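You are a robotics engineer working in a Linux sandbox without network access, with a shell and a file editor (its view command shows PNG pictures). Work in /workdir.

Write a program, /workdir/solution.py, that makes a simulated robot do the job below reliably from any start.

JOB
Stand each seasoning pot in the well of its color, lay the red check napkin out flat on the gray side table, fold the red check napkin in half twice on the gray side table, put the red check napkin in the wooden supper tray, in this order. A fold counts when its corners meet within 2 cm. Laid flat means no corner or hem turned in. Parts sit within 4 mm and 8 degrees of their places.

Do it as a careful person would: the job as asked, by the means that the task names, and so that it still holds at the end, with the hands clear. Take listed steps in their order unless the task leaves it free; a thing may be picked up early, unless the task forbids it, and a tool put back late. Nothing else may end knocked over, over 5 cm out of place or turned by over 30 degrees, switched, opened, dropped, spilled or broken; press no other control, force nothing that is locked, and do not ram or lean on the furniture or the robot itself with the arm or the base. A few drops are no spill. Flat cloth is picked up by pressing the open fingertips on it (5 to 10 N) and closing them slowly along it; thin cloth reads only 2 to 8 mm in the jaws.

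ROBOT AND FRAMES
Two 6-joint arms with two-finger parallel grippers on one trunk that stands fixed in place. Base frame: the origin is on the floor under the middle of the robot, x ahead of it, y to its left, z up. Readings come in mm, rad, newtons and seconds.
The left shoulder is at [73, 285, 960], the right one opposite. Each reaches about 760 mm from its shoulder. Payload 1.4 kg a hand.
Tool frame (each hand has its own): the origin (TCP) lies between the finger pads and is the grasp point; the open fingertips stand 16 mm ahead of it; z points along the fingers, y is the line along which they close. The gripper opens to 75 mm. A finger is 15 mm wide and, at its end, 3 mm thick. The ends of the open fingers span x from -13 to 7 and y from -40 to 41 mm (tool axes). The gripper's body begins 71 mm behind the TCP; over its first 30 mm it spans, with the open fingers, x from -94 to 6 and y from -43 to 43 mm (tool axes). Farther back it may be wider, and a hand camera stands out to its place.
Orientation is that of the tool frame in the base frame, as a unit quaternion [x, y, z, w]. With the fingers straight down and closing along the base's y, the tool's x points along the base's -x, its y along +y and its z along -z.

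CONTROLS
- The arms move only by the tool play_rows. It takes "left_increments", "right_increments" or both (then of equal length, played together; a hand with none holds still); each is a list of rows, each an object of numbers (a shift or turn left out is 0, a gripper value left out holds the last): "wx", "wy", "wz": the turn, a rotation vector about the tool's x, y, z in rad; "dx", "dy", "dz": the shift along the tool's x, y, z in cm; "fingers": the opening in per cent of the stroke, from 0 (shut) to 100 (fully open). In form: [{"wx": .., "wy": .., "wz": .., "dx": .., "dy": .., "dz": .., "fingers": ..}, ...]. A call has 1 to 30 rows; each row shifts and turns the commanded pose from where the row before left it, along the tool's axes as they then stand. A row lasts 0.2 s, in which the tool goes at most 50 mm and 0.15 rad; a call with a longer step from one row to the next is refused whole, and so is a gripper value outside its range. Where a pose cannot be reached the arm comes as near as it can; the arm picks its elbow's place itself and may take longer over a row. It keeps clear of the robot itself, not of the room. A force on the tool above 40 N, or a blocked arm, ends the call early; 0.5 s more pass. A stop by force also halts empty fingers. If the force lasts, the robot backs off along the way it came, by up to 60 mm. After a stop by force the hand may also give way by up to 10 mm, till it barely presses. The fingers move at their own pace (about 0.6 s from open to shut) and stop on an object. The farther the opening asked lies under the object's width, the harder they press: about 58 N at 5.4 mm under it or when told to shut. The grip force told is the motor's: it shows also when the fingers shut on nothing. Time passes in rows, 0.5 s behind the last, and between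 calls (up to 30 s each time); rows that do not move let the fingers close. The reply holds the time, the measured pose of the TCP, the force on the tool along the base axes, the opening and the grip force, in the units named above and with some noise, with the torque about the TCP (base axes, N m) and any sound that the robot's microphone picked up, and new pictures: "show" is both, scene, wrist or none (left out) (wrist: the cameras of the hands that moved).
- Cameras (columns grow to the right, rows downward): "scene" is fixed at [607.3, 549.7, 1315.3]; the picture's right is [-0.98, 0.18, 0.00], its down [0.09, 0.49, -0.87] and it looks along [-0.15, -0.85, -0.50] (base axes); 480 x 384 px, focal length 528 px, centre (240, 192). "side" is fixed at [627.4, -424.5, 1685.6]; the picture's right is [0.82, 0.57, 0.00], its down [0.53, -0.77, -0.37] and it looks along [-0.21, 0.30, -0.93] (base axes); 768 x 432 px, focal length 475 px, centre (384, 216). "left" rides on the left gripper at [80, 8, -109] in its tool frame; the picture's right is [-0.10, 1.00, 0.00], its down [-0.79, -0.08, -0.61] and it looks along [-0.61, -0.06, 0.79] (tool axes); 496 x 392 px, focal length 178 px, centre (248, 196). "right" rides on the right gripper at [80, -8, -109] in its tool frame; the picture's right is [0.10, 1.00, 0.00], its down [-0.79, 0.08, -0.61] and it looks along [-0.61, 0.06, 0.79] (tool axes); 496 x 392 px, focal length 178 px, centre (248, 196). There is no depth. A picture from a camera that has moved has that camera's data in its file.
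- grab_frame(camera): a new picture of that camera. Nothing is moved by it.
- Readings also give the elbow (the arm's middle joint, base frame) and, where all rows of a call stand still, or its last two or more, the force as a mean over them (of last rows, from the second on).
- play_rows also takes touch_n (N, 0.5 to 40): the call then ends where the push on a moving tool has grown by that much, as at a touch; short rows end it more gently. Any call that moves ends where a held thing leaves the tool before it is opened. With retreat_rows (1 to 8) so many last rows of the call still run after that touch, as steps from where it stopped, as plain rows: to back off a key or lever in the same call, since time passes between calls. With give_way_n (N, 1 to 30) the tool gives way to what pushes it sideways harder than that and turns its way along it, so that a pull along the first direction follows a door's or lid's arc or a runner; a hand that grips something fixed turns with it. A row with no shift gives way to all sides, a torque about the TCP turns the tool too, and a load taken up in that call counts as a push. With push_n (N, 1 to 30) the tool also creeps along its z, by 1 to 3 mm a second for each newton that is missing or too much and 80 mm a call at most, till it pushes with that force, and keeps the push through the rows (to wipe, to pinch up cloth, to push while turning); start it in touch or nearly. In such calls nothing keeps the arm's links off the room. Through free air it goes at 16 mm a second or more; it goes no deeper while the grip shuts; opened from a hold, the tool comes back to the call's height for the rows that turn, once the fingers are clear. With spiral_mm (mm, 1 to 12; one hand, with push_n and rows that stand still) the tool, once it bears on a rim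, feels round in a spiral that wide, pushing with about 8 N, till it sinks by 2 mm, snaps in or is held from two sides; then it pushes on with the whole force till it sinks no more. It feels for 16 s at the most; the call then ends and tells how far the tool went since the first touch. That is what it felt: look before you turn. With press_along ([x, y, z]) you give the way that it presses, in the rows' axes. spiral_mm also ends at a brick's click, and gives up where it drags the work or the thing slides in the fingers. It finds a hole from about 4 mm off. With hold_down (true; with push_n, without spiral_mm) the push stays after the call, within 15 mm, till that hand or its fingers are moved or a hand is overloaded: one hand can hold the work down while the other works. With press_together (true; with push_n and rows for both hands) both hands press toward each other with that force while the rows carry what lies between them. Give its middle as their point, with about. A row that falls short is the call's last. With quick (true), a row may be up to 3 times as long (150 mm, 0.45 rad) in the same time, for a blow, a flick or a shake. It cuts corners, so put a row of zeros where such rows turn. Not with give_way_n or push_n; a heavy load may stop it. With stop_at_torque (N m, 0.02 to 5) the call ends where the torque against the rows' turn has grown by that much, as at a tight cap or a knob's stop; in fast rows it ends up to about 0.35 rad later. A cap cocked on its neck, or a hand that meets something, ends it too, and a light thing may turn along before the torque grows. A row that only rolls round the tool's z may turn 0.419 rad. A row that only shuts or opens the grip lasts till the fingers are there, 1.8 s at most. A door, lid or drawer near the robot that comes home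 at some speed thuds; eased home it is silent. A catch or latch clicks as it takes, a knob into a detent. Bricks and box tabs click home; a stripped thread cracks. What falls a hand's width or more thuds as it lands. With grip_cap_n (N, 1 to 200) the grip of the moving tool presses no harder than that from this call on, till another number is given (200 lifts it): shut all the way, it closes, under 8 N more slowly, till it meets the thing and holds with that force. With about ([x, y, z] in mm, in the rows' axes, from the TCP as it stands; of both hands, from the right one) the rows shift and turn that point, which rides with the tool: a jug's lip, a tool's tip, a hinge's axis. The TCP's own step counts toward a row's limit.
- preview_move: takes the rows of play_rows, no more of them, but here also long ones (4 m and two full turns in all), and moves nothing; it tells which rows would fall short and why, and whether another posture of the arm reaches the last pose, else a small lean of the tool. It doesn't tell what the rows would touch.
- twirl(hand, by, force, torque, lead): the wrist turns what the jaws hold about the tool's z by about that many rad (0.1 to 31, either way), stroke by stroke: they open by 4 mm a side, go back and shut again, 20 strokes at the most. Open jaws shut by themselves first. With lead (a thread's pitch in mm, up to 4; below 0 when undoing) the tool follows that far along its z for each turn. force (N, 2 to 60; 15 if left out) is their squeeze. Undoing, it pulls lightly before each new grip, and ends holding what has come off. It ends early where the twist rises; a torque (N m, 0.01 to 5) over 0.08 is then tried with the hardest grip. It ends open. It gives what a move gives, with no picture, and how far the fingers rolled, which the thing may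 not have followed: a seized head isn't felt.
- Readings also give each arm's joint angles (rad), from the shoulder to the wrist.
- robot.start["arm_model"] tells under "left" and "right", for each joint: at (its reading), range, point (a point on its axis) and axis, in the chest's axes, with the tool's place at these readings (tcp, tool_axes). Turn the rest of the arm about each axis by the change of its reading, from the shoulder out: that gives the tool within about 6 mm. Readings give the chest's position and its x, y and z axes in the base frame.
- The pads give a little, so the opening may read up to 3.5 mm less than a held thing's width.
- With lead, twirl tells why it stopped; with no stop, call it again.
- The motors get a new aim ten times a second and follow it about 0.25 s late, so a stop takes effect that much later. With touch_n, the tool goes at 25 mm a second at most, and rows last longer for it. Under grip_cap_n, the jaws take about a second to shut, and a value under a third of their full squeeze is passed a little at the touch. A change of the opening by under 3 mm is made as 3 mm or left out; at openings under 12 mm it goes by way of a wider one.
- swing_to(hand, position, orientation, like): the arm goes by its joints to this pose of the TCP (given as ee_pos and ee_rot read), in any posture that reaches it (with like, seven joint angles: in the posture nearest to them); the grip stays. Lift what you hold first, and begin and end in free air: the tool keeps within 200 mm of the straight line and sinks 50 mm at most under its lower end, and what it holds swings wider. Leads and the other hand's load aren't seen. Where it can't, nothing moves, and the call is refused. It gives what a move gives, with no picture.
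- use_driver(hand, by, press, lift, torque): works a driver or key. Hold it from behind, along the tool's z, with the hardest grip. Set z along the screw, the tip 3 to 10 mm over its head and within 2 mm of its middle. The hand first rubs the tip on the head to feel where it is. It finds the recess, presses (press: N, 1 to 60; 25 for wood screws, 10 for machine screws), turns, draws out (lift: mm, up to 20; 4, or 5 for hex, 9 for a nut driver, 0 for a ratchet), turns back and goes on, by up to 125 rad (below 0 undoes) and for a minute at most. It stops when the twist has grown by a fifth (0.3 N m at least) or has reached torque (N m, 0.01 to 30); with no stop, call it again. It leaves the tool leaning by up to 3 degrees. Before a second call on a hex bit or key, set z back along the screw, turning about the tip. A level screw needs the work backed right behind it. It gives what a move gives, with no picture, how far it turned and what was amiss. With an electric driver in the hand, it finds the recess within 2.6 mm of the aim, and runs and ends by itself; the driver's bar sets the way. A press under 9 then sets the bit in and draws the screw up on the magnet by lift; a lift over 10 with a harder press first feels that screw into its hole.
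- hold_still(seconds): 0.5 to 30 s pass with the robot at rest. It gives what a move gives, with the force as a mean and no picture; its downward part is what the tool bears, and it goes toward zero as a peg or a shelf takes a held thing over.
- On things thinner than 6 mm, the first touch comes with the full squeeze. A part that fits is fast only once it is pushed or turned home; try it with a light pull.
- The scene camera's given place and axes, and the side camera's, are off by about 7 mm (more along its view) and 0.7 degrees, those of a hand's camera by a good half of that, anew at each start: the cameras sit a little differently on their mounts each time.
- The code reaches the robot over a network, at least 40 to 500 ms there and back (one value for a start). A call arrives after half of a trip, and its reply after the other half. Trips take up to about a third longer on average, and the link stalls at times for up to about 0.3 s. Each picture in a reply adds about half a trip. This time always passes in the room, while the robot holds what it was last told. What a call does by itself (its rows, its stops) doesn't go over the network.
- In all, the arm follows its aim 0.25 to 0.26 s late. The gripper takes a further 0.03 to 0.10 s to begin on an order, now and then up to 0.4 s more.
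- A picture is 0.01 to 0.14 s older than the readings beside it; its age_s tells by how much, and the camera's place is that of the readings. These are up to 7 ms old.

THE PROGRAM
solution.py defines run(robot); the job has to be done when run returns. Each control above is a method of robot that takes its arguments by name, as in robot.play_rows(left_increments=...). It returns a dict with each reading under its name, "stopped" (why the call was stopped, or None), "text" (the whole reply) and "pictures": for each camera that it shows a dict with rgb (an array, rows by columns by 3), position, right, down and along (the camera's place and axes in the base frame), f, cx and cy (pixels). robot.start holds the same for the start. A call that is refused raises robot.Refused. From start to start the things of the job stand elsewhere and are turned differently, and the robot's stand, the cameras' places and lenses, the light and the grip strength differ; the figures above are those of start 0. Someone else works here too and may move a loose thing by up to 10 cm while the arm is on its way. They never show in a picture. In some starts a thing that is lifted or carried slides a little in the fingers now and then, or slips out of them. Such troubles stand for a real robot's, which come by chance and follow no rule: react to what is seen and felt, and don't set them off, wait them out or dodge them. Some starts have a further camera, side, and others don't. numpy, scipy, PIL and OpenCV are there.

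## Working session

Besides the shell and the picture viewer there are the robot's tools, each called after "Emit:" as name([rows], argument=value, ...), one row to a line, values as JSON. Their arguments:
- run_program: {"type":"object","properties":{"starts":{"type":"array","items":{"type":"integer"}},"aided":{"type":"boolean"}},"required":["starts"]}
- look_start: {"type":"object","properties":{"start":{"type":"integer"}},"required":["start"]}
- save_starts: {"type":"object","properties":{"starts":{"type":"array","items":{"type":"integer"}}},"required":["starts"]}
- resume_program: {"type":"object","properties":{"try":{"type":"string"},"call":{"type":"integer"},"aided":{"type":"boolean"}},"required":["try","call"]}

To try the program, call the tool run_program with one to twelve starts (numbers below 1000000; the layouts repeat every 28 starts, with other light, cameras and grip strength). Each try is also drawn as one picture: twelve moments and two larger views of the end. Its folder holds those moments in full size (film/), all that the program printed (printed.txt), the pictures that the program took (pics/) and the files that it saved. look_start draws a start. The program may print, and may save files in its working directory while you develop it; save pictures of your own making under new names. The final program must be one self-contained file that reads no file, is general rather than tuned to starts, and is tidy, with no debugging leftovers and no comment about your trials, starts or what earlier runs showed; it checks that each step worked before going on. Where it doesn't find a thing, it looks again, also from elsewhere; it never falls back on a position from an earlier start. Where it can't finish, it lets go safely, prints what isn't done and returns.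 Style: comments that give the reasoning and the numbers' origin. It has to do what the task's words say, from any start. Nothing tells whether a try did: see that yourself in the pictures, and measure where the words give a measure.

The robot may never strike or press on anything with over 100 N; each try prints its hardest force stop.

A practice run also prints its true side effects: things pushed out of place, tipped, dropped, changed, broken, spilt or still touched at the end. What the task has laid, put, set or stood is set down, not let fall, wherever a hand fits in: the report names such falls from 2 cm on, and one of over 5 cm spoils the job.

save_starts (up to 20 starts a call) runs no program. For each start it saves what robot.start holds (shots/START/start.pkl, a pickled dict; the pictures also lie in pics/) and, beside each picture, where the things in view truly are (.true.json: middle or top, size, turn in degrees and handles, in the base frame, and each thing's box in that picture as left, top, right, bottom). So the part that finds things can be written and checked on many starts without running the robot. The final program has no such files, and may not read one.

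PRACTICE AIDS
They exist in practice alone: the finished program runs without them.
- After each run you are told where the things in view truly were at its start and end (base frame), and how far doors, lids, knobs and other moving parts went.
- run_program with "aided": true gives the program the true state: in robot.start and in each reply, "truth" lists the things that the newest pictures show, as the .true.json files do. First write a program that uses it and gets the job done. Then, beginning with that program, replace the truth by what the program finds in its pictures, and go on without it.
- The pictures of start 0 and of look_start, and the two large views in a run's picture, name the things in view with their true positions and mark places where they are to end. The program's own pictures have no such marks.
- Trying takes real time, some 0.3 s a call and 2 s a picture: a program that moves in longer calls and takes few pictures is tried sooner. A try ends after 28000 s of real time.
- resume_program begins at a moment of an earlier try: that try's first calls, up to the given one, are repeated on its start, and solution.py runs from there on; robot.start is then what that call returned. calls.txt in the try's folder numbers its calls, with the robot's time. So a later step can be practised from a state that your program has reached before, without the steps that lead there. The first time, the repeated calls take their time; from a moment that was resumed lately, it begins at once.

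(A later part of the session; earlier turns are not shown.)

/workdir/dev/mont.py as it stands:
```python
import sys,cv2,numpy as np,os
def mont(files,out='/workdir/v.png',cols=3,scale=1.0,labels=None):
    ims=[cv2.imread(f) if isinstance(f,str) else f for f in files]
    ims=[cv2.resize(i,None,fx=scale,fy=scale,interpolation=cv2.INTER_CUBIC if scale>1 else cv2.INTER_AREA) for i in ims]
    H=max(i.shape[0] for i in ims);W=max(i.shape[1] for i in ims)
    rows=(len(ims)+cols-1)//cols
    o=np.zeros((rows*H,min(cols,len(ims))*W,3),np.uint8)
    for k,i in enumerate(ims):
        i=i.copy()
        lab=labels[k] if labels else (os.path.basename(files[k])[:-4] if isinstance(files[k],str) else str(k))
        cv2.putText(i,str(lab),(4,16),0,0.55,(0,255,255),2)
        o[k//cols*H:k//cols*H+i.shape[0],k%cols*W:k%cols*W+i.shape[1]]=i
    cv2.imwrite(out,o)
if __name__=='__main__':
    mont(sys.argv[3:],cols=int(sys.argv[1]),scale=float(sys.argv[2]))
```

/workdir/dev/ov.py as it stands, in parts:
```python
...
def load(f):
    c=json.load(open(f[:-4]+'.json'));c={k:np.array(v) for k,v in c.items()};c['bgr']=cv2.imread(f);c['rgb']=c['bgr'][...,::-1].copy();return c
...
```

View /workdir/v.png

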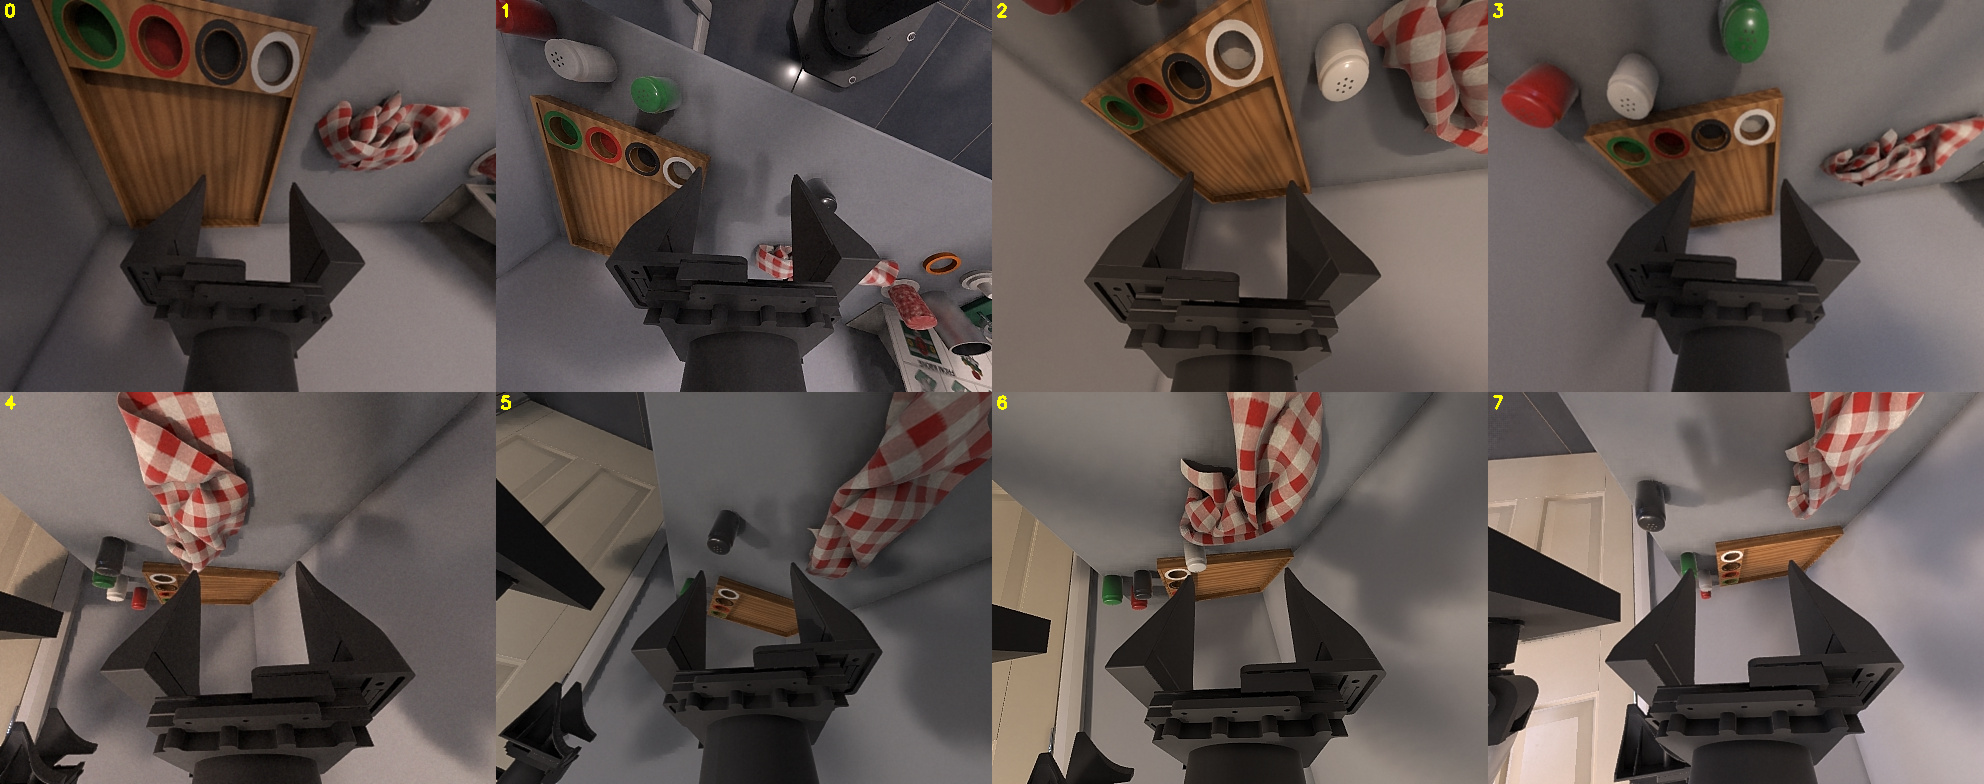

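View /workdir/v2.png

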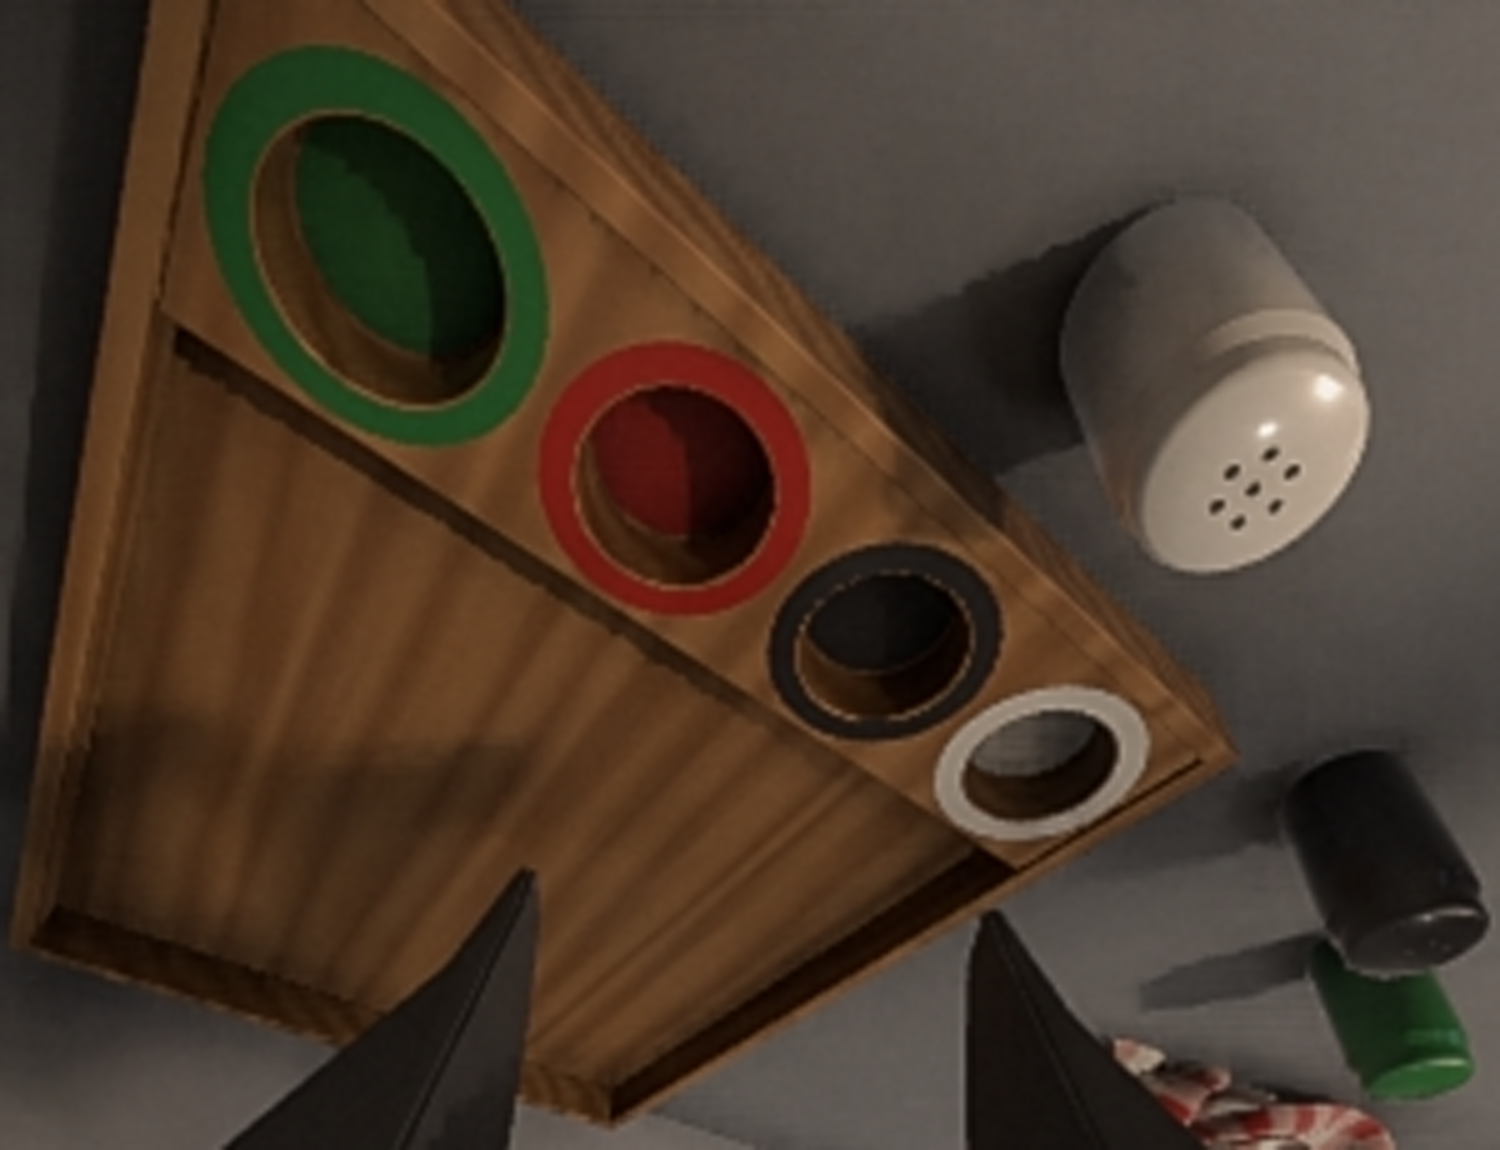

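```bash
cd /workdir; cat > dev/vis0.py <<'E'
import cv2,numpy as np
from scipy.spatial.transform import Rotation as Ro
from scipy.optimize import least_squares
def rot(v): return cv2.Rodrigues(np.asarray(v,float))[0]
def project(K,R,p,P):
    d=(np.asarray(P,float)-p)@R;z=np.maximum(d[...,2],1e-3)
    return np.stack([K[1]+K[0]*d[...,0]/z,K[2]+K[0]*d[...,1]/z],-1)
def sample(im,uv):
    uv=np.asarray(uv,np.float32)-.5;sh=uv.shape[:-1];uv=uv.reshape(-1,2);n=len(uv);m=-(-n//1000)*1000
    u=np.zeros((m,2),np.float32);u[:n]=np.clip(uv,-1e4,1e4)
    o=cv2.remap(im,u.reshape(-1,1000,2),None,cv2.INTER_LINEAR,borderMode=cv2.BORDER_CONSTANT)
    return o.reshape((m,)+im.shape[2:])[:n].reshape(sh+im.shape[2:])
def balance(rgb):
    im=rgb.astype(np.float32)+4
    l=np.log(im);u=l[...,0]-l[...,1];v=l[...,1]-l[...,2]
    g=(np.abs(u)<.25)&(np.abs(v)<.25)&(im[...,1]>55)
    return im*np.exp([-np.median(u[g]),0,np.median(v[g])]).astype(np.float32)
def chroma(im):
    l=np.log(cv2.GaussianBlur(im,(0,0),.7));return l[...,0]-l[...,1],l[...,1]-l[...,2]
def step(x,a,b): return np.clip((x-a)/(b-a),0,1)
def woodness(u,v): return step(v,.22,.36)*step(u,.08,.2)*step(u-v,.3,.12)
RING=dict(x=-109.,sp=53.,z=760.,r=24.5)
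def tray_edges(cam_p,T,G=RING):
    """points, tangents, outward (away from wood) hints in base frame"""
    P=[];D=[];O=[]
    a=np.linspace(0,2*np.pi,28,endpoint=False);e=np.c_[np.cos(a),np.sin(a),0*a]
    for k in range(4):
        P.append([T[0]+G['x'],T[1]+(k-1.5)*G['sp'],G['z']]+G['r']*e);D.append(np.c_[-e[:,1],e[:,0],0*a]);O.append(-e)
    for n,half,ln in (((-1,0,0),144,114),((1,0,0),144,114),((0,-1,0),114,144),((0,1,0),114,144)):
        n=np.array(n,float);t=np.array([-n[1],n[0],0]);c=np.array([T[0],T[1],0])+n*half
        z=740 if (cam_p-c)@n>0 else 764
        s=np.linspace(-ln+4,ln-4,24)
        P.append(c+[0,0,z]+s[:,None]*t);D.append(np.tile(t,(24,1)));O.append(np.tile(n,(24,1)))
    return np.vstack(P),np.vstack(D),np.vstack(O)
def normals(K,R,p,P,D,O):
    uv=project(K,R,p,P);t=project(K,R,p,P+D)-uv;t/=np.linalg.norm(t,axis=1)[:,None]+1e-9
    n=np.c_[-t[:,1],t[:,0]];n*=np.sign(((project(K,R,p,P+O)-uv)*n).sum(1))[:,None]
    return uv,n
def find_edges(im,wood,free,uv,n,reach):
    s=np.arange(-reach-2,reach+2.01,.5);pts=uv[:,None]+s[None,:,None]*n[:,None]
    c=sample(im,pts);w=sample(wood,pts);ok=sample(free,pts)>.99
    i=np.arange(4,len(s)-4)
    g=np.linalg.norm(c[:,i+1]-c[:,i-1],axis=2)/(c[:,i].mean(2)+20)
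    sc=g*np.maximum(w[:,i-4],w[:,i-3])*(1-np.minimum(w[:,i+4],w[:,i+3]))*ok[:,i-4]*ok[:,i+4]*np.exp(-.5*(s[i]/reach)**2)
    j=sc.argmax(1);a=np.arange(len(uv));good=sc[a,j]>.04
    k=i[j];seg=c[a[:,None],k[:,None]+np.arange(-3,4)];d=seg[:,-1]-seg[:,0]
    f=np.clip(((seg-seg[:,:1])*d[:,None]).sum(2)/((d*d).sum(1)[:,None]+1e-6),0,1)
    off=s[k]+1.5-.5*(f[:,1:-1].sum(1)+.5)
    return uv+off[:,None]*n,good
E
cat > dev/t.py <<'E'
import pickle,sys;sys.path.insert(0,'/workdir/dev')
from vis0 import *
from mont import mont
from kin import fk
np.set_printoptions(precision=2,suppress=True,linewidth=170)
def hand_mask(pic,p,Rt):
    R=np.c_[pic['right'],pic['down'],pic['along']];K=(pic['f'],pic['cx'],pic['cy'])
    m=np.ones(pic['rgb'].shape[:2],np.float32)
    for s in (1,-1):
        pts=np.array([[7,36,18],[7,43,18],[-13,36,18],[-13,43,18],[7,36,-65],[7,72,-60],[-94,36,-71],[-94,45,-71]])*[1,s,1]
        cv2.fillConvexPoly(m,cv2.convexHull(project(K,R,pic['position'],p+pts@Rt.T).astype(np.int32)),0)
    pts=np.array([[-94,-50,-62],[-94,50,-62],[8,-60,-62],[8,60,-62],[0,-60,-130],[0,60,-130]])
    cv2.fillConvexPoly(m,cv2.convexHull(project(K,R,pic['position'],p+pts@Rt.T).astype(np.int32)),0)
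    return cv2.erode(m,np.ones((7,7),np.uint8))
out={};ims=[]
for s in (1,4,7,9):
    D=pickle.load(open(f'runs/005_start{s}/cal.pkl','rb'));T=D['tray'];res=[]
    for k,e in enumerate(D['log']):
        pic=e['pic'];K=(pic['f'],pic['cx'],pic['cy']);R0=np.c_[pic['right'],pic['down'],pic['along']];p0=np.array(pic['position'])
        tp=np.array(e['p']);Rt=Ro.from_quat(e['rot']).as_matrix()
        im=balance(pic['rgb']);u,v=chroma(im);wood=woodness(u,v).astype(np.float32);free=hand_mask(pic,tp,Rt)
        # coarse
        X,Y=np.meshgrid(np.arange(-170,171,8.),np.arange(-140,141,8.));G=np.c_[X.ravel(),Y.ravel()]
        dr=np.min([np.hypot(G[:,0]+109,G[:,1]-(j-1.5)*53) for j in range(4)],0)
        w=np.where((np.abs(G[:,0])<144)&(np.abs(G[:,1])<114),np.where(dr<24.5,-1,1),-1.)
        P=np.c_[G+T,np.full(len(G),760.)];w=w*np.where(G[:,0]<-70,3,1)
        sm=cv2.GaussianBlur(wood,(0,0),1.5)*2-1;sm*=free
        g=np.radians(np.arange(-6,6.1,1.5));best=max(((sample(sm,project(K,rot([a,b,c])@R0,p0,P))@w,a,b,c) for a in g for b in g for c in g))
        x=np.r_[best[1:],0,0,0]
        for reach in (8,5,3,2,2):
            R,p=rot(x[:3])@R0,p0+x[3:]
            P,Dd,O=tray_edges(p,T);uv,n=normals(K,R,p,P,Dd,O);e2,good=find_edges(im,wood,free,uv,n,reach)
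            f=lambda x:np.r_[((project(K,rot(x[:3])@R0,p0+x[3:],P[good])-e2[good])*n[good]).sum(1)/.4,x[:3]/.07,x[3:]/15]
            x=least_squares(f,x,loss='cauchy',f_scale=reach/1.5,x_scale=[.01]*3+[1]*3).x
        r=f(x)[:-6]*.4
        res.append(dict(K=K,R0=R0,p0=p0,x=x,good=good,e2=e2,n=n,h=e['h'],q=np.delete(e['q'],2),tp=tp,Rt=Rt,F=e['F'],T=T))
        if k%3==0: print(s,k,e['h'],np.degrees(Rt.T@x[:3]),Rt.T@x[3:],good.sum(),round(np.median(np.abs(r)),2))
        if k in (3,7,20):
            v=cv2.resize(pic['rgb'][...,::-1],None,fx=1.3,fy=1.3);v[cv2.resize(free,v.shape[1::-1])<.5]//=2
            for a,b,gd in zip(uv,e2,good): cv2.circle(v,tuple(np.clip(a*1.3,-999,999).astype(int).tolist()),1,(0,255,0) if gd else (0,0,255),-1)
            ims.append(v[:400])
    out[s]=res
pickle.dump(out,open('dev/calfit.pkl','wb'))
mont(ims,cols=3)
E
time python3 dev/t.py
```

```text
1 0 right [-2.52  0.52 -1.12] [  7.37 -13.95  -7.31] 172 0.35
1 3 right [-2.5   1.62 -1.65] [  6.98 -18.51 -15.35] 165 0.46
1 6 right [-9.72  7.38  2.45] [ -65.63   28.12 -129.61] 49 0.34
1 9 right [-1.37 -0.51 -0.84] [ 11.72 -10.65  -3.51] 162 0.33
1 12 right [-1.66  0.79 -1.34] [11.57 -8.34 -8.03] 201 0.5
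1 15 right [-0.38  1.68 -1.42] [ 7.42 -7.31 -4.51] 186 0.4
1 18 left [-2.31  4.39 -1.7 ] [-65.61  62.5   -4.  ] 53 0.34
1 21 left [ 2.41  3.94 -4.13] [  7.66  20.34 -17.84] 53 0.13
1 24 left [ 0.76  3.09 -4.97] [ 7.76  1.93 -1.87] 160 0.45
1 27 left [-4.65 -0.25 -3.67] [ 3.15 -4.18 11.43] 156 0.39
4 0 right [-2.86 -3.12  2.16] [  3.5  -10.12  -3.42] 182 0.41
4 3 right [-1.64 -2.67  2.88] [ 0.57 -2.42 -6.81] 190 0.62
4 6 right [-45.69 -14.6   -0.52] [ 136.25 -249.49 -192.42] 76 0.52
4 9 right [ 2.41 -3.25  1.46] [ 5.64  6.11 -2.65] 148 0.62
4 12 right [-1.25 -3.75  1.57] [ 1.75 -8.8   4.58] 159 0.31
4 15 right [-2.17 -2.95  2.94] [ 1.11 -6.73 -3.78] 204 0.51
4 18 left [-0.21  4.44 -5.47] [ 11.27  -2.84 -17.5 ] 182 0.52
4 21 left [ 3.67  0.85 -6.89] [ 23.52 -12.62   7.45] 136 0.47
4 24 left [ 5.8   0.52 -8.7 ] [-18.73  20.85  86.05] 56 0.48
4 27 left [-0.79  4.78 -6.11] [-43.49  29.    -6.12] 55 0.22
7 0 right [-4.54  1.63 -1.42] [-13.62 -15.32 -10.5 ] 154 0.41
7 3 right [-2.23 -2.24 -1.69] [  2.99 -10.17  10.42] 180 0.3
7 6 right [-3.81  0.12 -2.3 ] [ -3.8  -20.43  -2.  ] 191 0.36
7 9 right [-1.59 -2.8  -2.02] [ 6.79 -7.64  9.52] 190 0.44
7 12 right [-1.93 -1.67 -1.32] [ 2.29 -8.6   8.6 ] 194 0.41
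7 15 right [-3.24 -1.38 -3.22] [ -0.3  -21.36   5.37] 170 0.4
7 18 left [ 0.47 -2.57 -0.81] [-33.76   4.05  76.66] 47 0.3
7 21 left [-7.63  2.43 -0.08] [  14.35   44.27 -119.03] 44 0.27
7 24 left [-0.99 -2.35  0.95] [13.42 -4.37 10.79] 178 0.47
7 27 left [-1.44  0.53  2.06] [6.52 1.65 0.71] 193 0.5
9 0 right [ 0.16  4.52 -0.65] [ 1.46 -3.09 -7.57] 181 0.38
9 3 right [0.15 3.87 0.4 ] [7.03 4.98 1.86] 198 0.4
9 6 right [-0.05  2.86 -0.38] [ 1.43  0.88 -1.82] 180 0.31
9 9 right [-7.79  5.96  0.83] [ -44.86   -3.63 -110.77] 42 0.23
9 12 right [-0.06  3.39 -1.06] [-1.41 -0.31 -8.35] 171 0.39
9 15 right [-1.03  4.2   0.99] [ 1.16  3.99 -0.12] 173 0.36
9 18 left [-2.1   4.12  5.79] [ -72.25   57.86 -127.  ] 70 0.28
9 21 left [  0.32 -10.63   2.23] [22.09 -7.53 34.76] 163 0.5
9 24 left [-5.52 -0.31  4.32] [ -47.14   41.6  -128.02] 63 0.27
9 27 left [-24.23 -39.93   0.58] [421.51 -28.5  -50.12] 78 0.93
real	0m7.441s
user	0m7.413s
sys	0m0.168s
```

View /workdir/v.png

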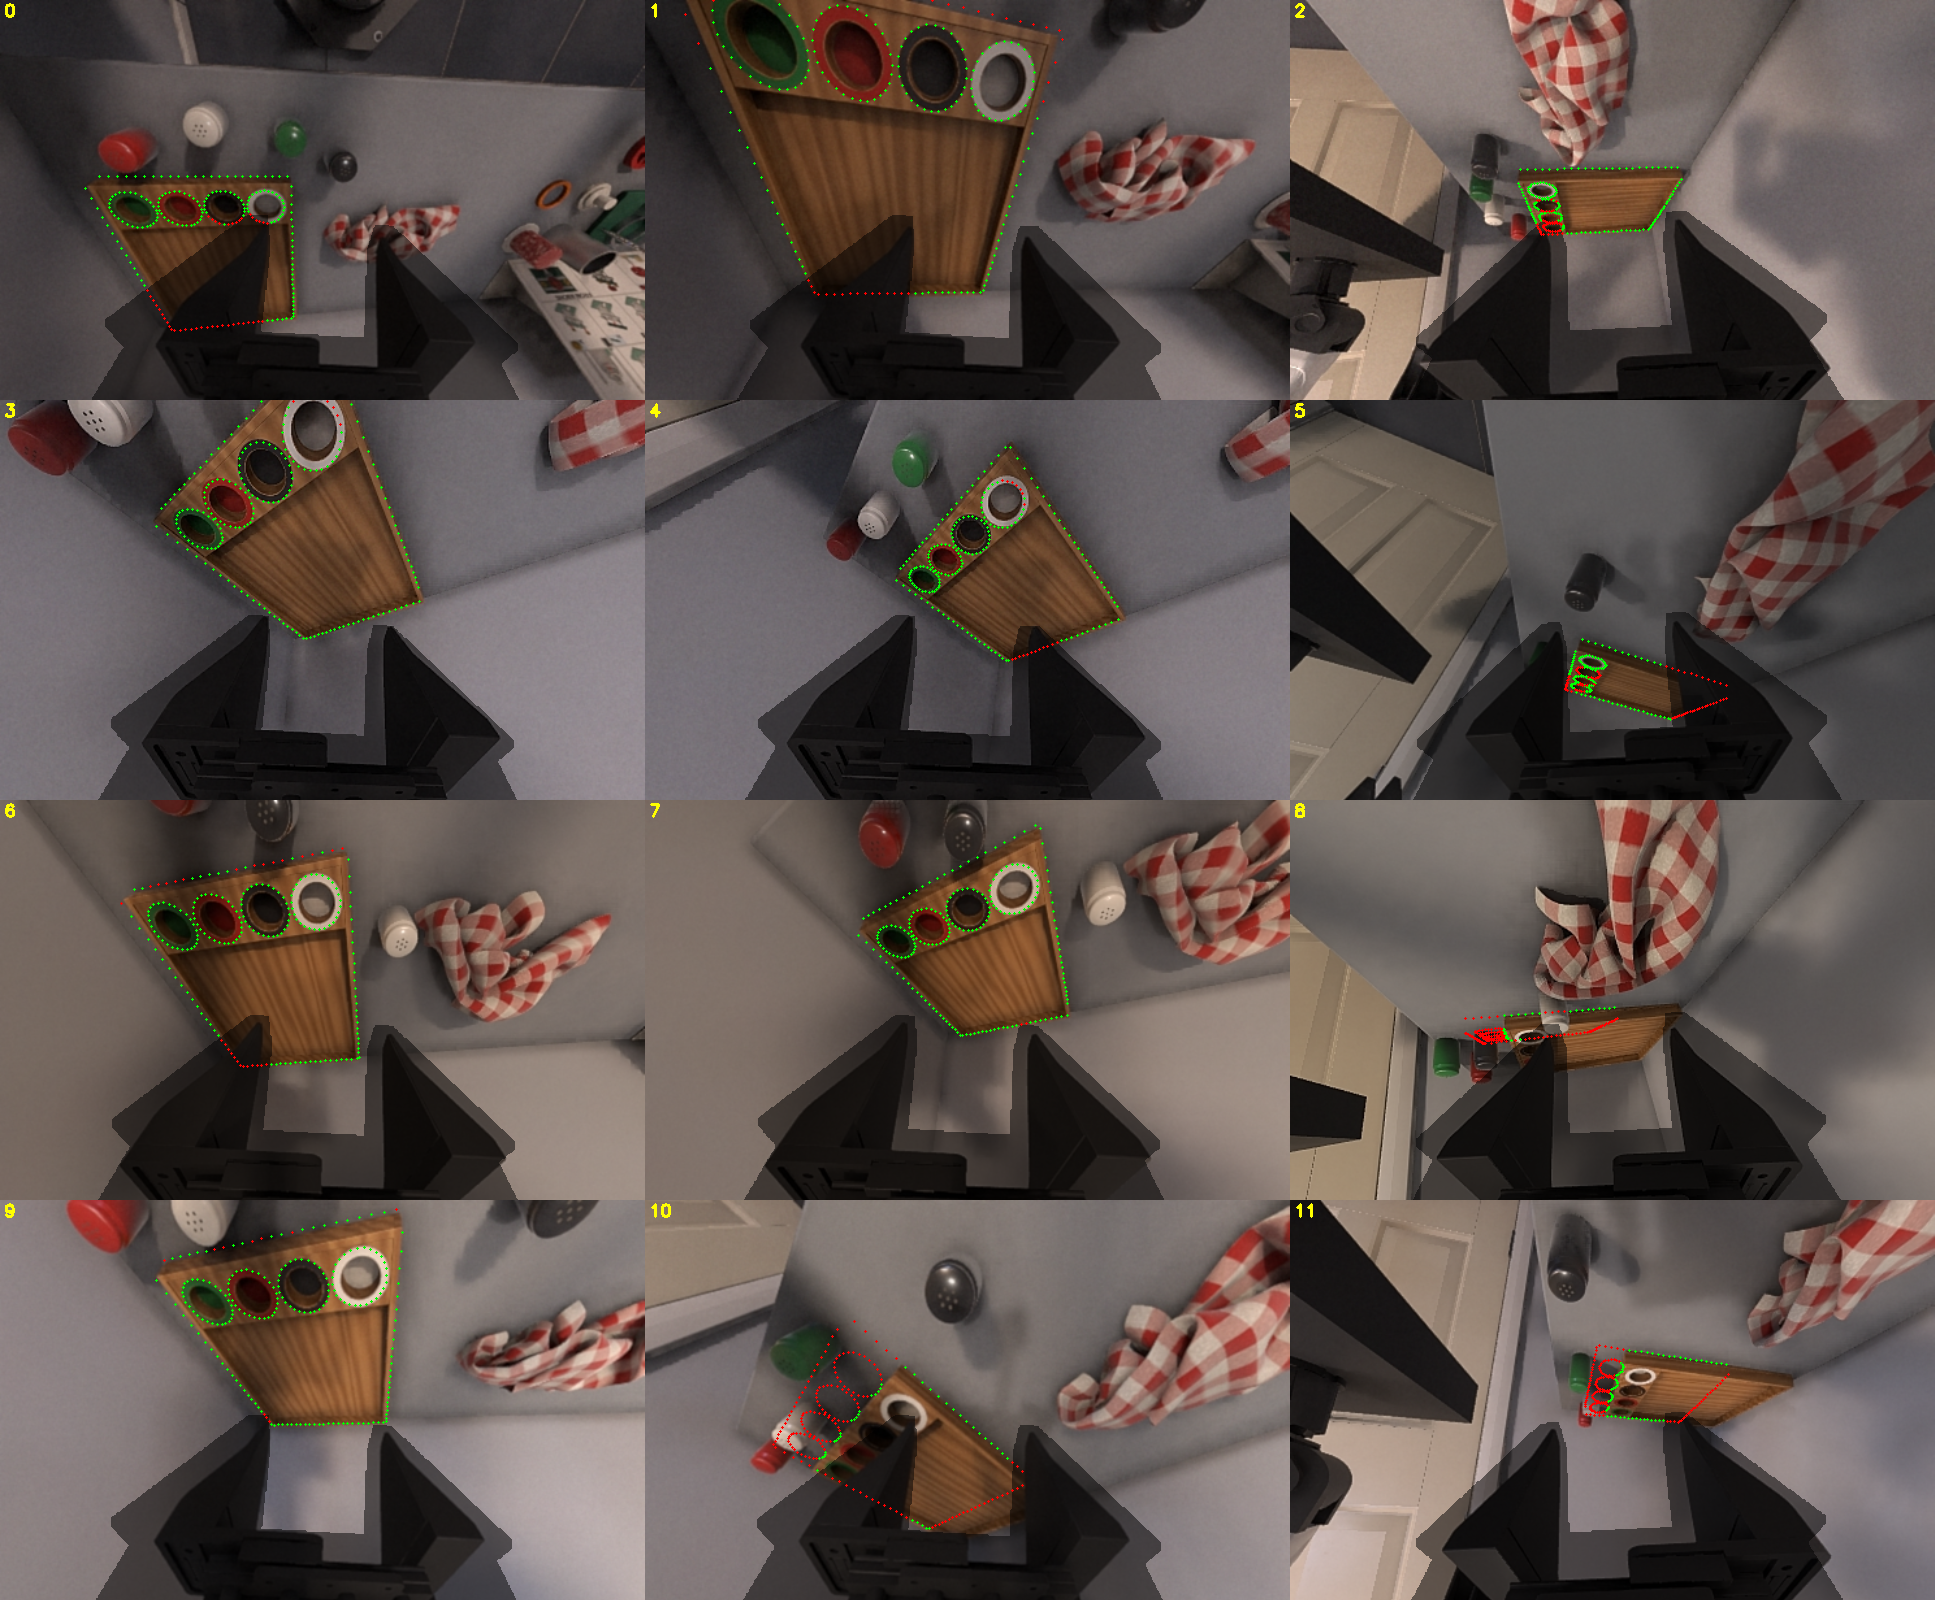

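```bash
cd /workdir; cat > dev/calfit.py <<'E'
import pickle,sys;sys.path.insert(0,'/workdir/dev')
from vis0 import *
import vis0
from mont import mont
from kin import fk
np.set_printoptions(precision=2,suppress=True,linewidth=170)
def hand_mask(pic,p,Rt):
    R=np.c_[pic['right'],pic['down'],pic['along']];K=(pic['f'],pic['cx'],pic['cy'])
    m=np.ones(pic['rgb'].shape[:2],np.float32)
    for s in (1,-1):
        pts=np.array([[7,37,16],[7,41,16],[-13,37,16],[-13,41,16],[7,37,-65],[7,66,-58],[-94,37,-71],[-94,45,-71]])*[1,s,1]
        cv2.fillConvexPoly(m,cv2.convexHull(project(K,R,pic['position'],p+pts@Rt.T).astype(np.int32)),0)
    pts=np.array([[-94,-50,-68],[-94,50,-68],[8,-55,-68],[8,55,-68],[0,-60,-130],[0,60,-130]])
    cv2.fillConvexPoly(m,cv2.convexHull(project(K,R,pic['position'],p+pts@Rt.T).astype(np.int32)),0)
    return cv2.erode(m,np.ones((7,7),np.uint8))
def fit(e,T,G,x=None):
    pic=e['pic'];K=(pic['f'],pic['cx'],pic['cy']);R0=np.c_[pic['right'],pic['down'],pic['along']];p0=np.array(pic['position'])
    tp=np.array(e['p']);Rt=Ro.from_quat(e['rot']).as_matrix()
    im=balance(pic['rgb']);u,v=chroma(im);wood=woodness(u,v).astype(np.float32);free=hand_mask(pic,tp,Rt)
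    if x is None:
        X,Y=np.meshgrid(np.arange(-176,177,8.),np.arange(-144,145,8.));Gr=np.c_[X.ravel(),Y.ravel()]
        dr=np.min([np.hypot(Gr[:,0]+109,Gr[:,1]-(j-1.5)*53) for j in range(4)],0)
        w=np.where((np.abs(Gr[:,0])<144)&(np.abs(Gr[:,1])<114),np.where(dr<24.5,-.3,1),-1.)
        P=np.c_[Gr+T,np.full(len(Gr),757.)]
        sm=cv2.GaussianBlur(wood,(0,0),1.5)*free
        g=np.radians(np.arange(-7.5,7.6,1.5));best=max(((sample(sm,project(K,rot([a,b,c])@R0,p0,P))@w-1500*(a*a+b*b+c*c),a,b,c) for a in g for b in g for c in g))
        x=np.r_[best[1:],0,0,0];sched=(8,5,3,2,2)
    else: sched=(2,2)
    for reach in sched:
        R,p=rot(x[:3])@R0,p0+x[3:]
        P,Dd,O=tray_edges(p,T,G);uv,n=normals(K,R,p,P,Dd,O);e2,good=find_edges(im,wood,free,uv,n,reach)
        f=lambda x:np.r_[((project(K,rot(x[:3])@R0,p0+x[3:],P[good])-e2[good])*n[good]).sum(1)/.4,x[:3]/.03,x[3:]/5]
        x=least_squares(f,x,loss='cauchy',f_scale=reach/1.5,x_scale=[.01]*3+[1]*3).x
    r=f(x)[:-6]*.4
    return dict(K=K,R0=R0,p0=p0,x=x,good=good,e2=e2,n=n,h=e['h'],q=np.delete(e['q'],2),tp=tp,Rt=Rt,F=e['F'],T=T,res=np.median(np.abs(r)))
if __name__=='__main__':
    G=dict(RING);E=[]
    for s in (1,4,7,9):
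        D=pickle.load(open(f'runs/005_start{s}/cal.pkl','rb'))
        for e in D['log']: e['T']=D['tray'];e['s']=s;E.append(e)
    F=[fit(e,e['T'],G) for e in E]
    for it in range(3):
        use=[f for f in F if f['h']=='right' and f['good'].sum()>150][::2]
        def res(z):
            g=dict(x=z[0],sp=z[1],z=z[2],r=z[3]);out=[]
            for i,f in enumerate(use):
                x=z[5+6*i:11+6*i];p=f['p0']+x[3:];P=tray_edges(f['p0']+f['x'][3:],f['T'],g)[0];k=f['good']
                out.append(((project(f['K'],rot(x[:3])@f['R0'],p,P[k])-f['e2'][k])*f['n'][k]).sum(1)-z[4])
            return np.concatenate(out)
        z=least_squares(res,np.r_[G['x'],G['sp'],G['z'],G['r'],0,np.concatenate([f['x'] for f in use])],loss='cauchy',f_scale=.4,x_scale='jac',max_nfev=12).x
        print(z[:5],np.median(np.abs(res(z))));G=dict(x=z[0],sp=z[1],z=z[2],r=z[3])
        F=[fit(e,e['T'],G,f['x']) for e,f in zip(E,F)]
    F=[fit(e,e['T'],G) for e in E]
    for e,f in zip(E,F): f['s']=e['s']
    print([(int(f['good'].sum()),round(float(f['res']),2)) for f in F if f['good'].sum()<130 or f['res']>.3])
    pickle.dump(F,open('dev/calfit.pkl','wb'))
E
time python3 dev/calfit.py
```

```text
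[-110.85   54.29  761.45   24.79    0.11] 0.22923006549672367
[-111.13   54.33  761.79   24.7     0.17] 0.22514471318383367
[-111.14   54.34  761.72   24.69    0.19] 0.22387370347692045
[(40, 0.25), (185, 0.31), (123, 0.64), (57, 0.41), (57, 0.41), (85, 0.29), (163, 0.39), (56, 0.23), (48, 0.28), (186, 0.31), (167, 0.31), (107, 0.26), (39, 0.26), (193, 0.32), (47, 0.24), (198, 0.42), (149, 0.33), (182, 0.37), (197, 0.3), (56, 0.3), (187, 0.31), (131, 0.43), (59, 0.3), (102, 0.23), (51, 0.17), (66, 0.18), (126, 0.27), (80, 0.17), (54, 0.54), (184, 0.4), (181, 0.34), (185, 0.32), (175, 0.37), (111, 0.34), (65, 0.37), (165, 0.74), (72, 0.15), (65, 0.2), (55, 0.14), (181, 0.32), (51, 0.3), (168, 0.32), (196, 0.43), (63, 0.37), (112, 0.2), (146, 0.46), (186, 0.39), (163, 0.35), (189, 0.34), (186, 0.39), (113, 0.18), (183, 0.36), (150, 0.74), (161, 0.44), (150, 0.42), (46, 0.31), (152, 0.35), (187, 0.35), (35, 0.32)]
real	0m53.001s
user	0m59.653s
sys	0m0.208s
```

```bash
cd /workdir; python3 - <<'E'
s=open('dev/calfit.py').read()
s=s.replace("""        f=lambda x:np.r_[((project(K,rot(x[:3])@R0,p0+x[3:],P[good])-e2[good])*n[good]).sum(1)/.4,x[:3]/.03,x[3:]/5]
        x=least_squares(f,x,loss='cauchy',f_scale=reach/1.5,x_scale=[.01]*3+[1]*3).x
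    r=f(x)[:-6]*.4""","""        if reach>4: good[:112]=False
        f=lambda x:((project(K,rot(x[:3])@R0,p0+x[3:],P[good])-e2[good])*n[good]).sum(1)
        sg=np.r_[[.06]*3,[12]*3]
        for _ in range(4):
            r=f(x);J=np.array([(f(x+np.eye(6)[i]*sg*1e-3)-r)*1e3 for i in range(6)]).T
            sc=reach/4;w=1/(1+(r/sc)**2)/(sc*2)**2
            x=x-sg*np.linalg.solve(J.T@(J*w[:,None])+np.eye(6),J.T@(w*r)+x/sg)
    r=f(x)""").replace("sched=(8,5,3,2,2)","sched=(12,8,5,3,2,2)").replace("G=dict(RING)","G=dict(x=-111,sp=54.3,z=761.7,r=24.7)").replace("range(3):","range(1):")
open('dev/calfit.py','w').write(s)
E
time python3 dev/calfit.py
cat > dev/t.py <<'E'
import pickle,sys;sys.path.insert(0,'/workdir/dev')
from vis0 import *
from kin import *
np.set_printoptions(precision=2,suppress=True,linewidth=170)
F=pickle.load(open('dev/calfit.pkl','rb'))
for s in (1,4):
  for f in F:
    if f['s']==s and f['good'].sum()>130:
        R=rot(f['x'][:3]);p=f['p0']+f['x'][3:];tcp=p+R@(f['tp']-f['p0'])
        print(s,f['h'],f['q'],np.degrees(f['Rt'].T@f['x'][:3]),tcp-f['tp'],f['good'].sum())
E
python3 dev/t.py
```

```text
[-111.17   54.36  762.04   24.55    0.26] 0.2459741029238829
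[(159, 0.36), (200, 0.31), (195, 0.3), (184, 0.34), (147, 0.49), (74, 0.44), (151, 0.37), (120, 0.34), (163, 0.38), (55, 0.16), (136, 0.58), (186, 0.33), (168, 0.32), (106, 0.27), (70, 0.87), (158, 0.3), (184, 0.31), (206, 0.31), (193, 0.4), (189, 0.34), (181, 0.31), (185, 0.36), (196, 0.55), (193, 0.32), (150, 0.38), (182, 0.41), (197, 0.36), (207, 0.32), (186, 0.33), (131, 0.45), (140, 0.45), (99, 0.22), (136, 0.46), (117, 0.23), (125, 0.25), (79, 0.18), (171, 0.39), (208, 0.31), (191, 0.36), (193, 0.72), (189, 0.31), (193, 0.33), (195, 0.35), (174, 0.62), (180, 0.35), (186, 0.43), (176, 0.37), (118, 0.25), (153, 0.36), (181, 0.33), (72, 0.14), (106, 0.19), (55, 0.15), (196, 0.32), (180, 0.34), (174, 0.34), (169, 0.33), (195, 0.48), (187, 0.3), (158, 0.33), (170, 0.32), (112, 0.24), (187, 0.4), (163, 0.36), (189, 0.35), (184, 0.4), (112, 0.21), (183, 0.35), (182, 0.36), (174, 0.32), (177, 0.33), (75, 0.47), (170, 0.32), (187, 0.37), (61, 0.8)]
1 right [-0.18  0.58  1.2   1.41  1.35  0.35] [-1.53  1.03 -1.16] [-11.32  -1.43  12.36] 182
1 right [0.08 0.06 2.01 0.65 1.69 0.03] [-1.56  1.29 -0.96] [-13.56  -4.59   3.14] 197
1 right [ 0.12 -0.2   2.25  0.57  1.4  -0.29] [-1.41  0.73 -0.78] [-12.12  -9.6    0.85] 186
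1 right [0.22 0.26 1.71 1.09 1.45 0.29] [-1.01  1.23 -0.72] [-12.01  -6.44  10.34] 173
1 right [0.31 0.72 1.26 1.37 1.67 0.29] [-0.66  2.11 -0.7 ] [-4.08 -1.92 11.24] 165
1 right [0.24 0.54 1.24 1.25 1.71 0.57] [-0.84  2.24 -1.12] [-13.11   0.35  12.08] 193
1 right [0.69 0.49 1.49 0.89 1.97 1.31] [ 1.56  1.26 -1.67] [-11.59   1.81  -0.85] 159
1 right [ 0.    0.83  1.07  1.16  1.44 -0.03] [-1.03  1.45 -0.45] [-8.43 -5.5   7.56] 171
1 right [0.27 0.02 2.1  0.55 1.92 0.83] [-0.37  2.53 -1.5 ] [-14.96   3.58   4.12] 200
1 right [ 0.31  0.72  1.29  1.15  1.71 -0.15] [-1.21  1.49 -0.9 ] [-5.5  -7.43  7.18] 170
1 right [0.39 0.65 1.18 1.15 1.89 1.1 ] [ 0.52  1.5  -1.26] [-12.65   1.98   3.94] 195
1 right [0.22 0.5  1.3  1.3  1.48 0.74] [-0.52  2.37 -0.84] [-11.18  -0.83  17.42] 184
1 right [ 0.1  -0.01  1.83  0.93  1.74 -0.03] [-1.73  1.08 -1.28] [-15.14  -4.05   4.22] 204
1 right [0.46 0.28 1.65 1.17 1.72 0.42] [-0.71  1.36 -1.18] [-13.35  -4.39  10.38] 181
1 right [0.17 0.46 1.7  0.7  1.65 0.6 ] [-0.44  2.04 -0.9 ] [-12.43  -0.28   7.5 ] 191
1 right [ 0.19 -0.09  2.2   0.79  2.1   0.98] [ 0.14  1.92 -1.41] [-11.97   6.55   0.56] 188
1 left [ 0.71  0.28  1.86  0.4   1.6  -0.13] [-0.48  3.77 -3.33] [ 7.72 23.05  0.3 ] 147
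1 left [0.69 0.21 1.71 0.72 1.64 0.13] [-1.85  2.11 -3.83] [  8.14  10.31 -12.67] 151
1 left [ 0.54  0.73  0.9   1.02  1.14 -0.85] [ 0.4   2.44 -6.13] [-1.86  9.89 -9.1 ] 163
1 left [0.62 0.32 1.63 0.82 1.49 0.17] [-1.59  2.03 -3.69] [ 11.95  12.61 -13.69] 136
1 left [0.83 0.42 1.64 0.46 1.86 0.32] [-2.33  1.88 -3.33] [ 10.46  12.23 -12.06] 186
1 left [ 0.71  0.41  1.54  0.65  1.28 -0.57] [ 0.44  2.96 -5.13] [  2.76   9.96 -10.05] 168
1 left [0.94 0.79 0.95 1.11 1.97 0.56] [-2.81  0.75 -3.19] [ 13.13  13.65 -12.04] 158
4 right [0.17 0.5  1.49 1.04 1.81 0.65] [-1.17 -3.7   2.87] [-1.41 -2.06  7.14] 184
4 right [0.08 0.5  1.2  1.19 1.78 0.19] [ 0.82 -4.04  2.77] [-2.53 -0.43  7.1 ] 206
4 right [ 0.12  0.61  1.32  1.34  1.52 -0.16] [ 2.07 -2.56  2.18] [ 6.1  -1.63  0.87] 178
4 right [0.02 0.55 1.29 1.   1.81 0.6 ] [-1.48 -3.25  2.39] [-3.36 -1.72 10.85] 193
4 right [0.24 0.79 0.92 1.31 1.66 0.64] [-0.82 -4.03  2.06] [-1.54  0.28  6.26] 189
4 right [-0.07  0.66  1.2   1.18  1.71 -0.03] [ 1.12 -3.68  2.56] [-0.47 -3.79  4.66] 181
4 right [0.5  0.35 1.76 0.65 1.94 1.04] [-1.87 -3.27  2.66] [-4.31  2.91  9.18] 185
4 right [0.07 0.56 1.17 1.37 1.9  0.9 ] [-2.32 -2.57  2.46] [-3.24 -2.06 13.28] 196
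4 right [0.31 0.38 1.51 1.14 1.92 0.84] [-1.4  -3.79  2.95] [-2.37  1.9   6.18] 193
4 right [ 0.09  0.53  1.35  1.01  1.61 -0.39] [ 1.95 -3.41  1.66] [-2.63 -1.83  9.05] 150
4 right [0.28 0.66 1.44 1.2  1.66 0.01] [ 1.63 -3.21  2.24] [4.26 1.58 1.16] 155
4 right [-0.24  0.09  1.93  0.58  1.29 -0.6 ] [ 1.79 -2.43  1.41] [-4.08 -7.8  10.05] 182
4 right [0.01 0.78 1.1  1.35 1.55 0.25] [ 0.36 -4.07  2.11] [ 1.41 -5.12  1.43] 177
4 right [ 0.1   0.44  1.49  0.99  1.62 -0.05] [ 1.01 -3.35  2.09] [-0.25 -3.6   7.54] 197
4 right [0.34 0.08 2.08 0.52 1.74 0.63] [-0.98 -3.43  2.06] [-3.29 -1.18  9.49] 189
4 right [0.01 0.24 1.51 1.15 1.86 0.76] [-2.   -2.93  2.91] [-4.11 -5.17 11.13] 207
4 left [0.96 0.76 1.   0.93 1.94 0.5 ] [-0.53  4.33 -4.48] [-11.96  18.49 -10.77] 172
4 left [0.78 0.91 0.87 0.85 1.43 0.05] [ 0.93  4.68 -6.73] [-12.16  23.47  -4.46] 149
4 left [0.67 0.68 0.92 0.98 1.68 0.15] [ 0.88  4.37 -5.69] [-14.66  16.59  -6.99] 186
4 left [0.76 0.29 1.64 0.57 1.79 0.25] [ 0.95  4.46 -4.99] [-11.41  16.47 -12.42] 173
4 left [ 0.65  1.09  0.6   1.14  1.2  -0.56] [ 4.48  2.34 -6.6 ] [ -4.88  15.53 -11.38] 131
4 left [ 0.66  0.8   0.84  1.16  1.38 -0.81] [ 3.91  1.11 -6.9 ] [ -9.24  16.81 -16.25] 140
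4 left [ 0.61  0.46  1.31  0.96  1.16 -0.54] [ 4.67  2.5  -6.9 ] [-3.74 22.46 -8.41] 136
4 left [0.7  0.81 1.   0.98 1.68 0.3 ] [ 0.73  4.53 -5.41] [-8.91 11.78 -7.73] 158
real	0m26.857s
user	0m28.795s
sys	0m0.112s
```

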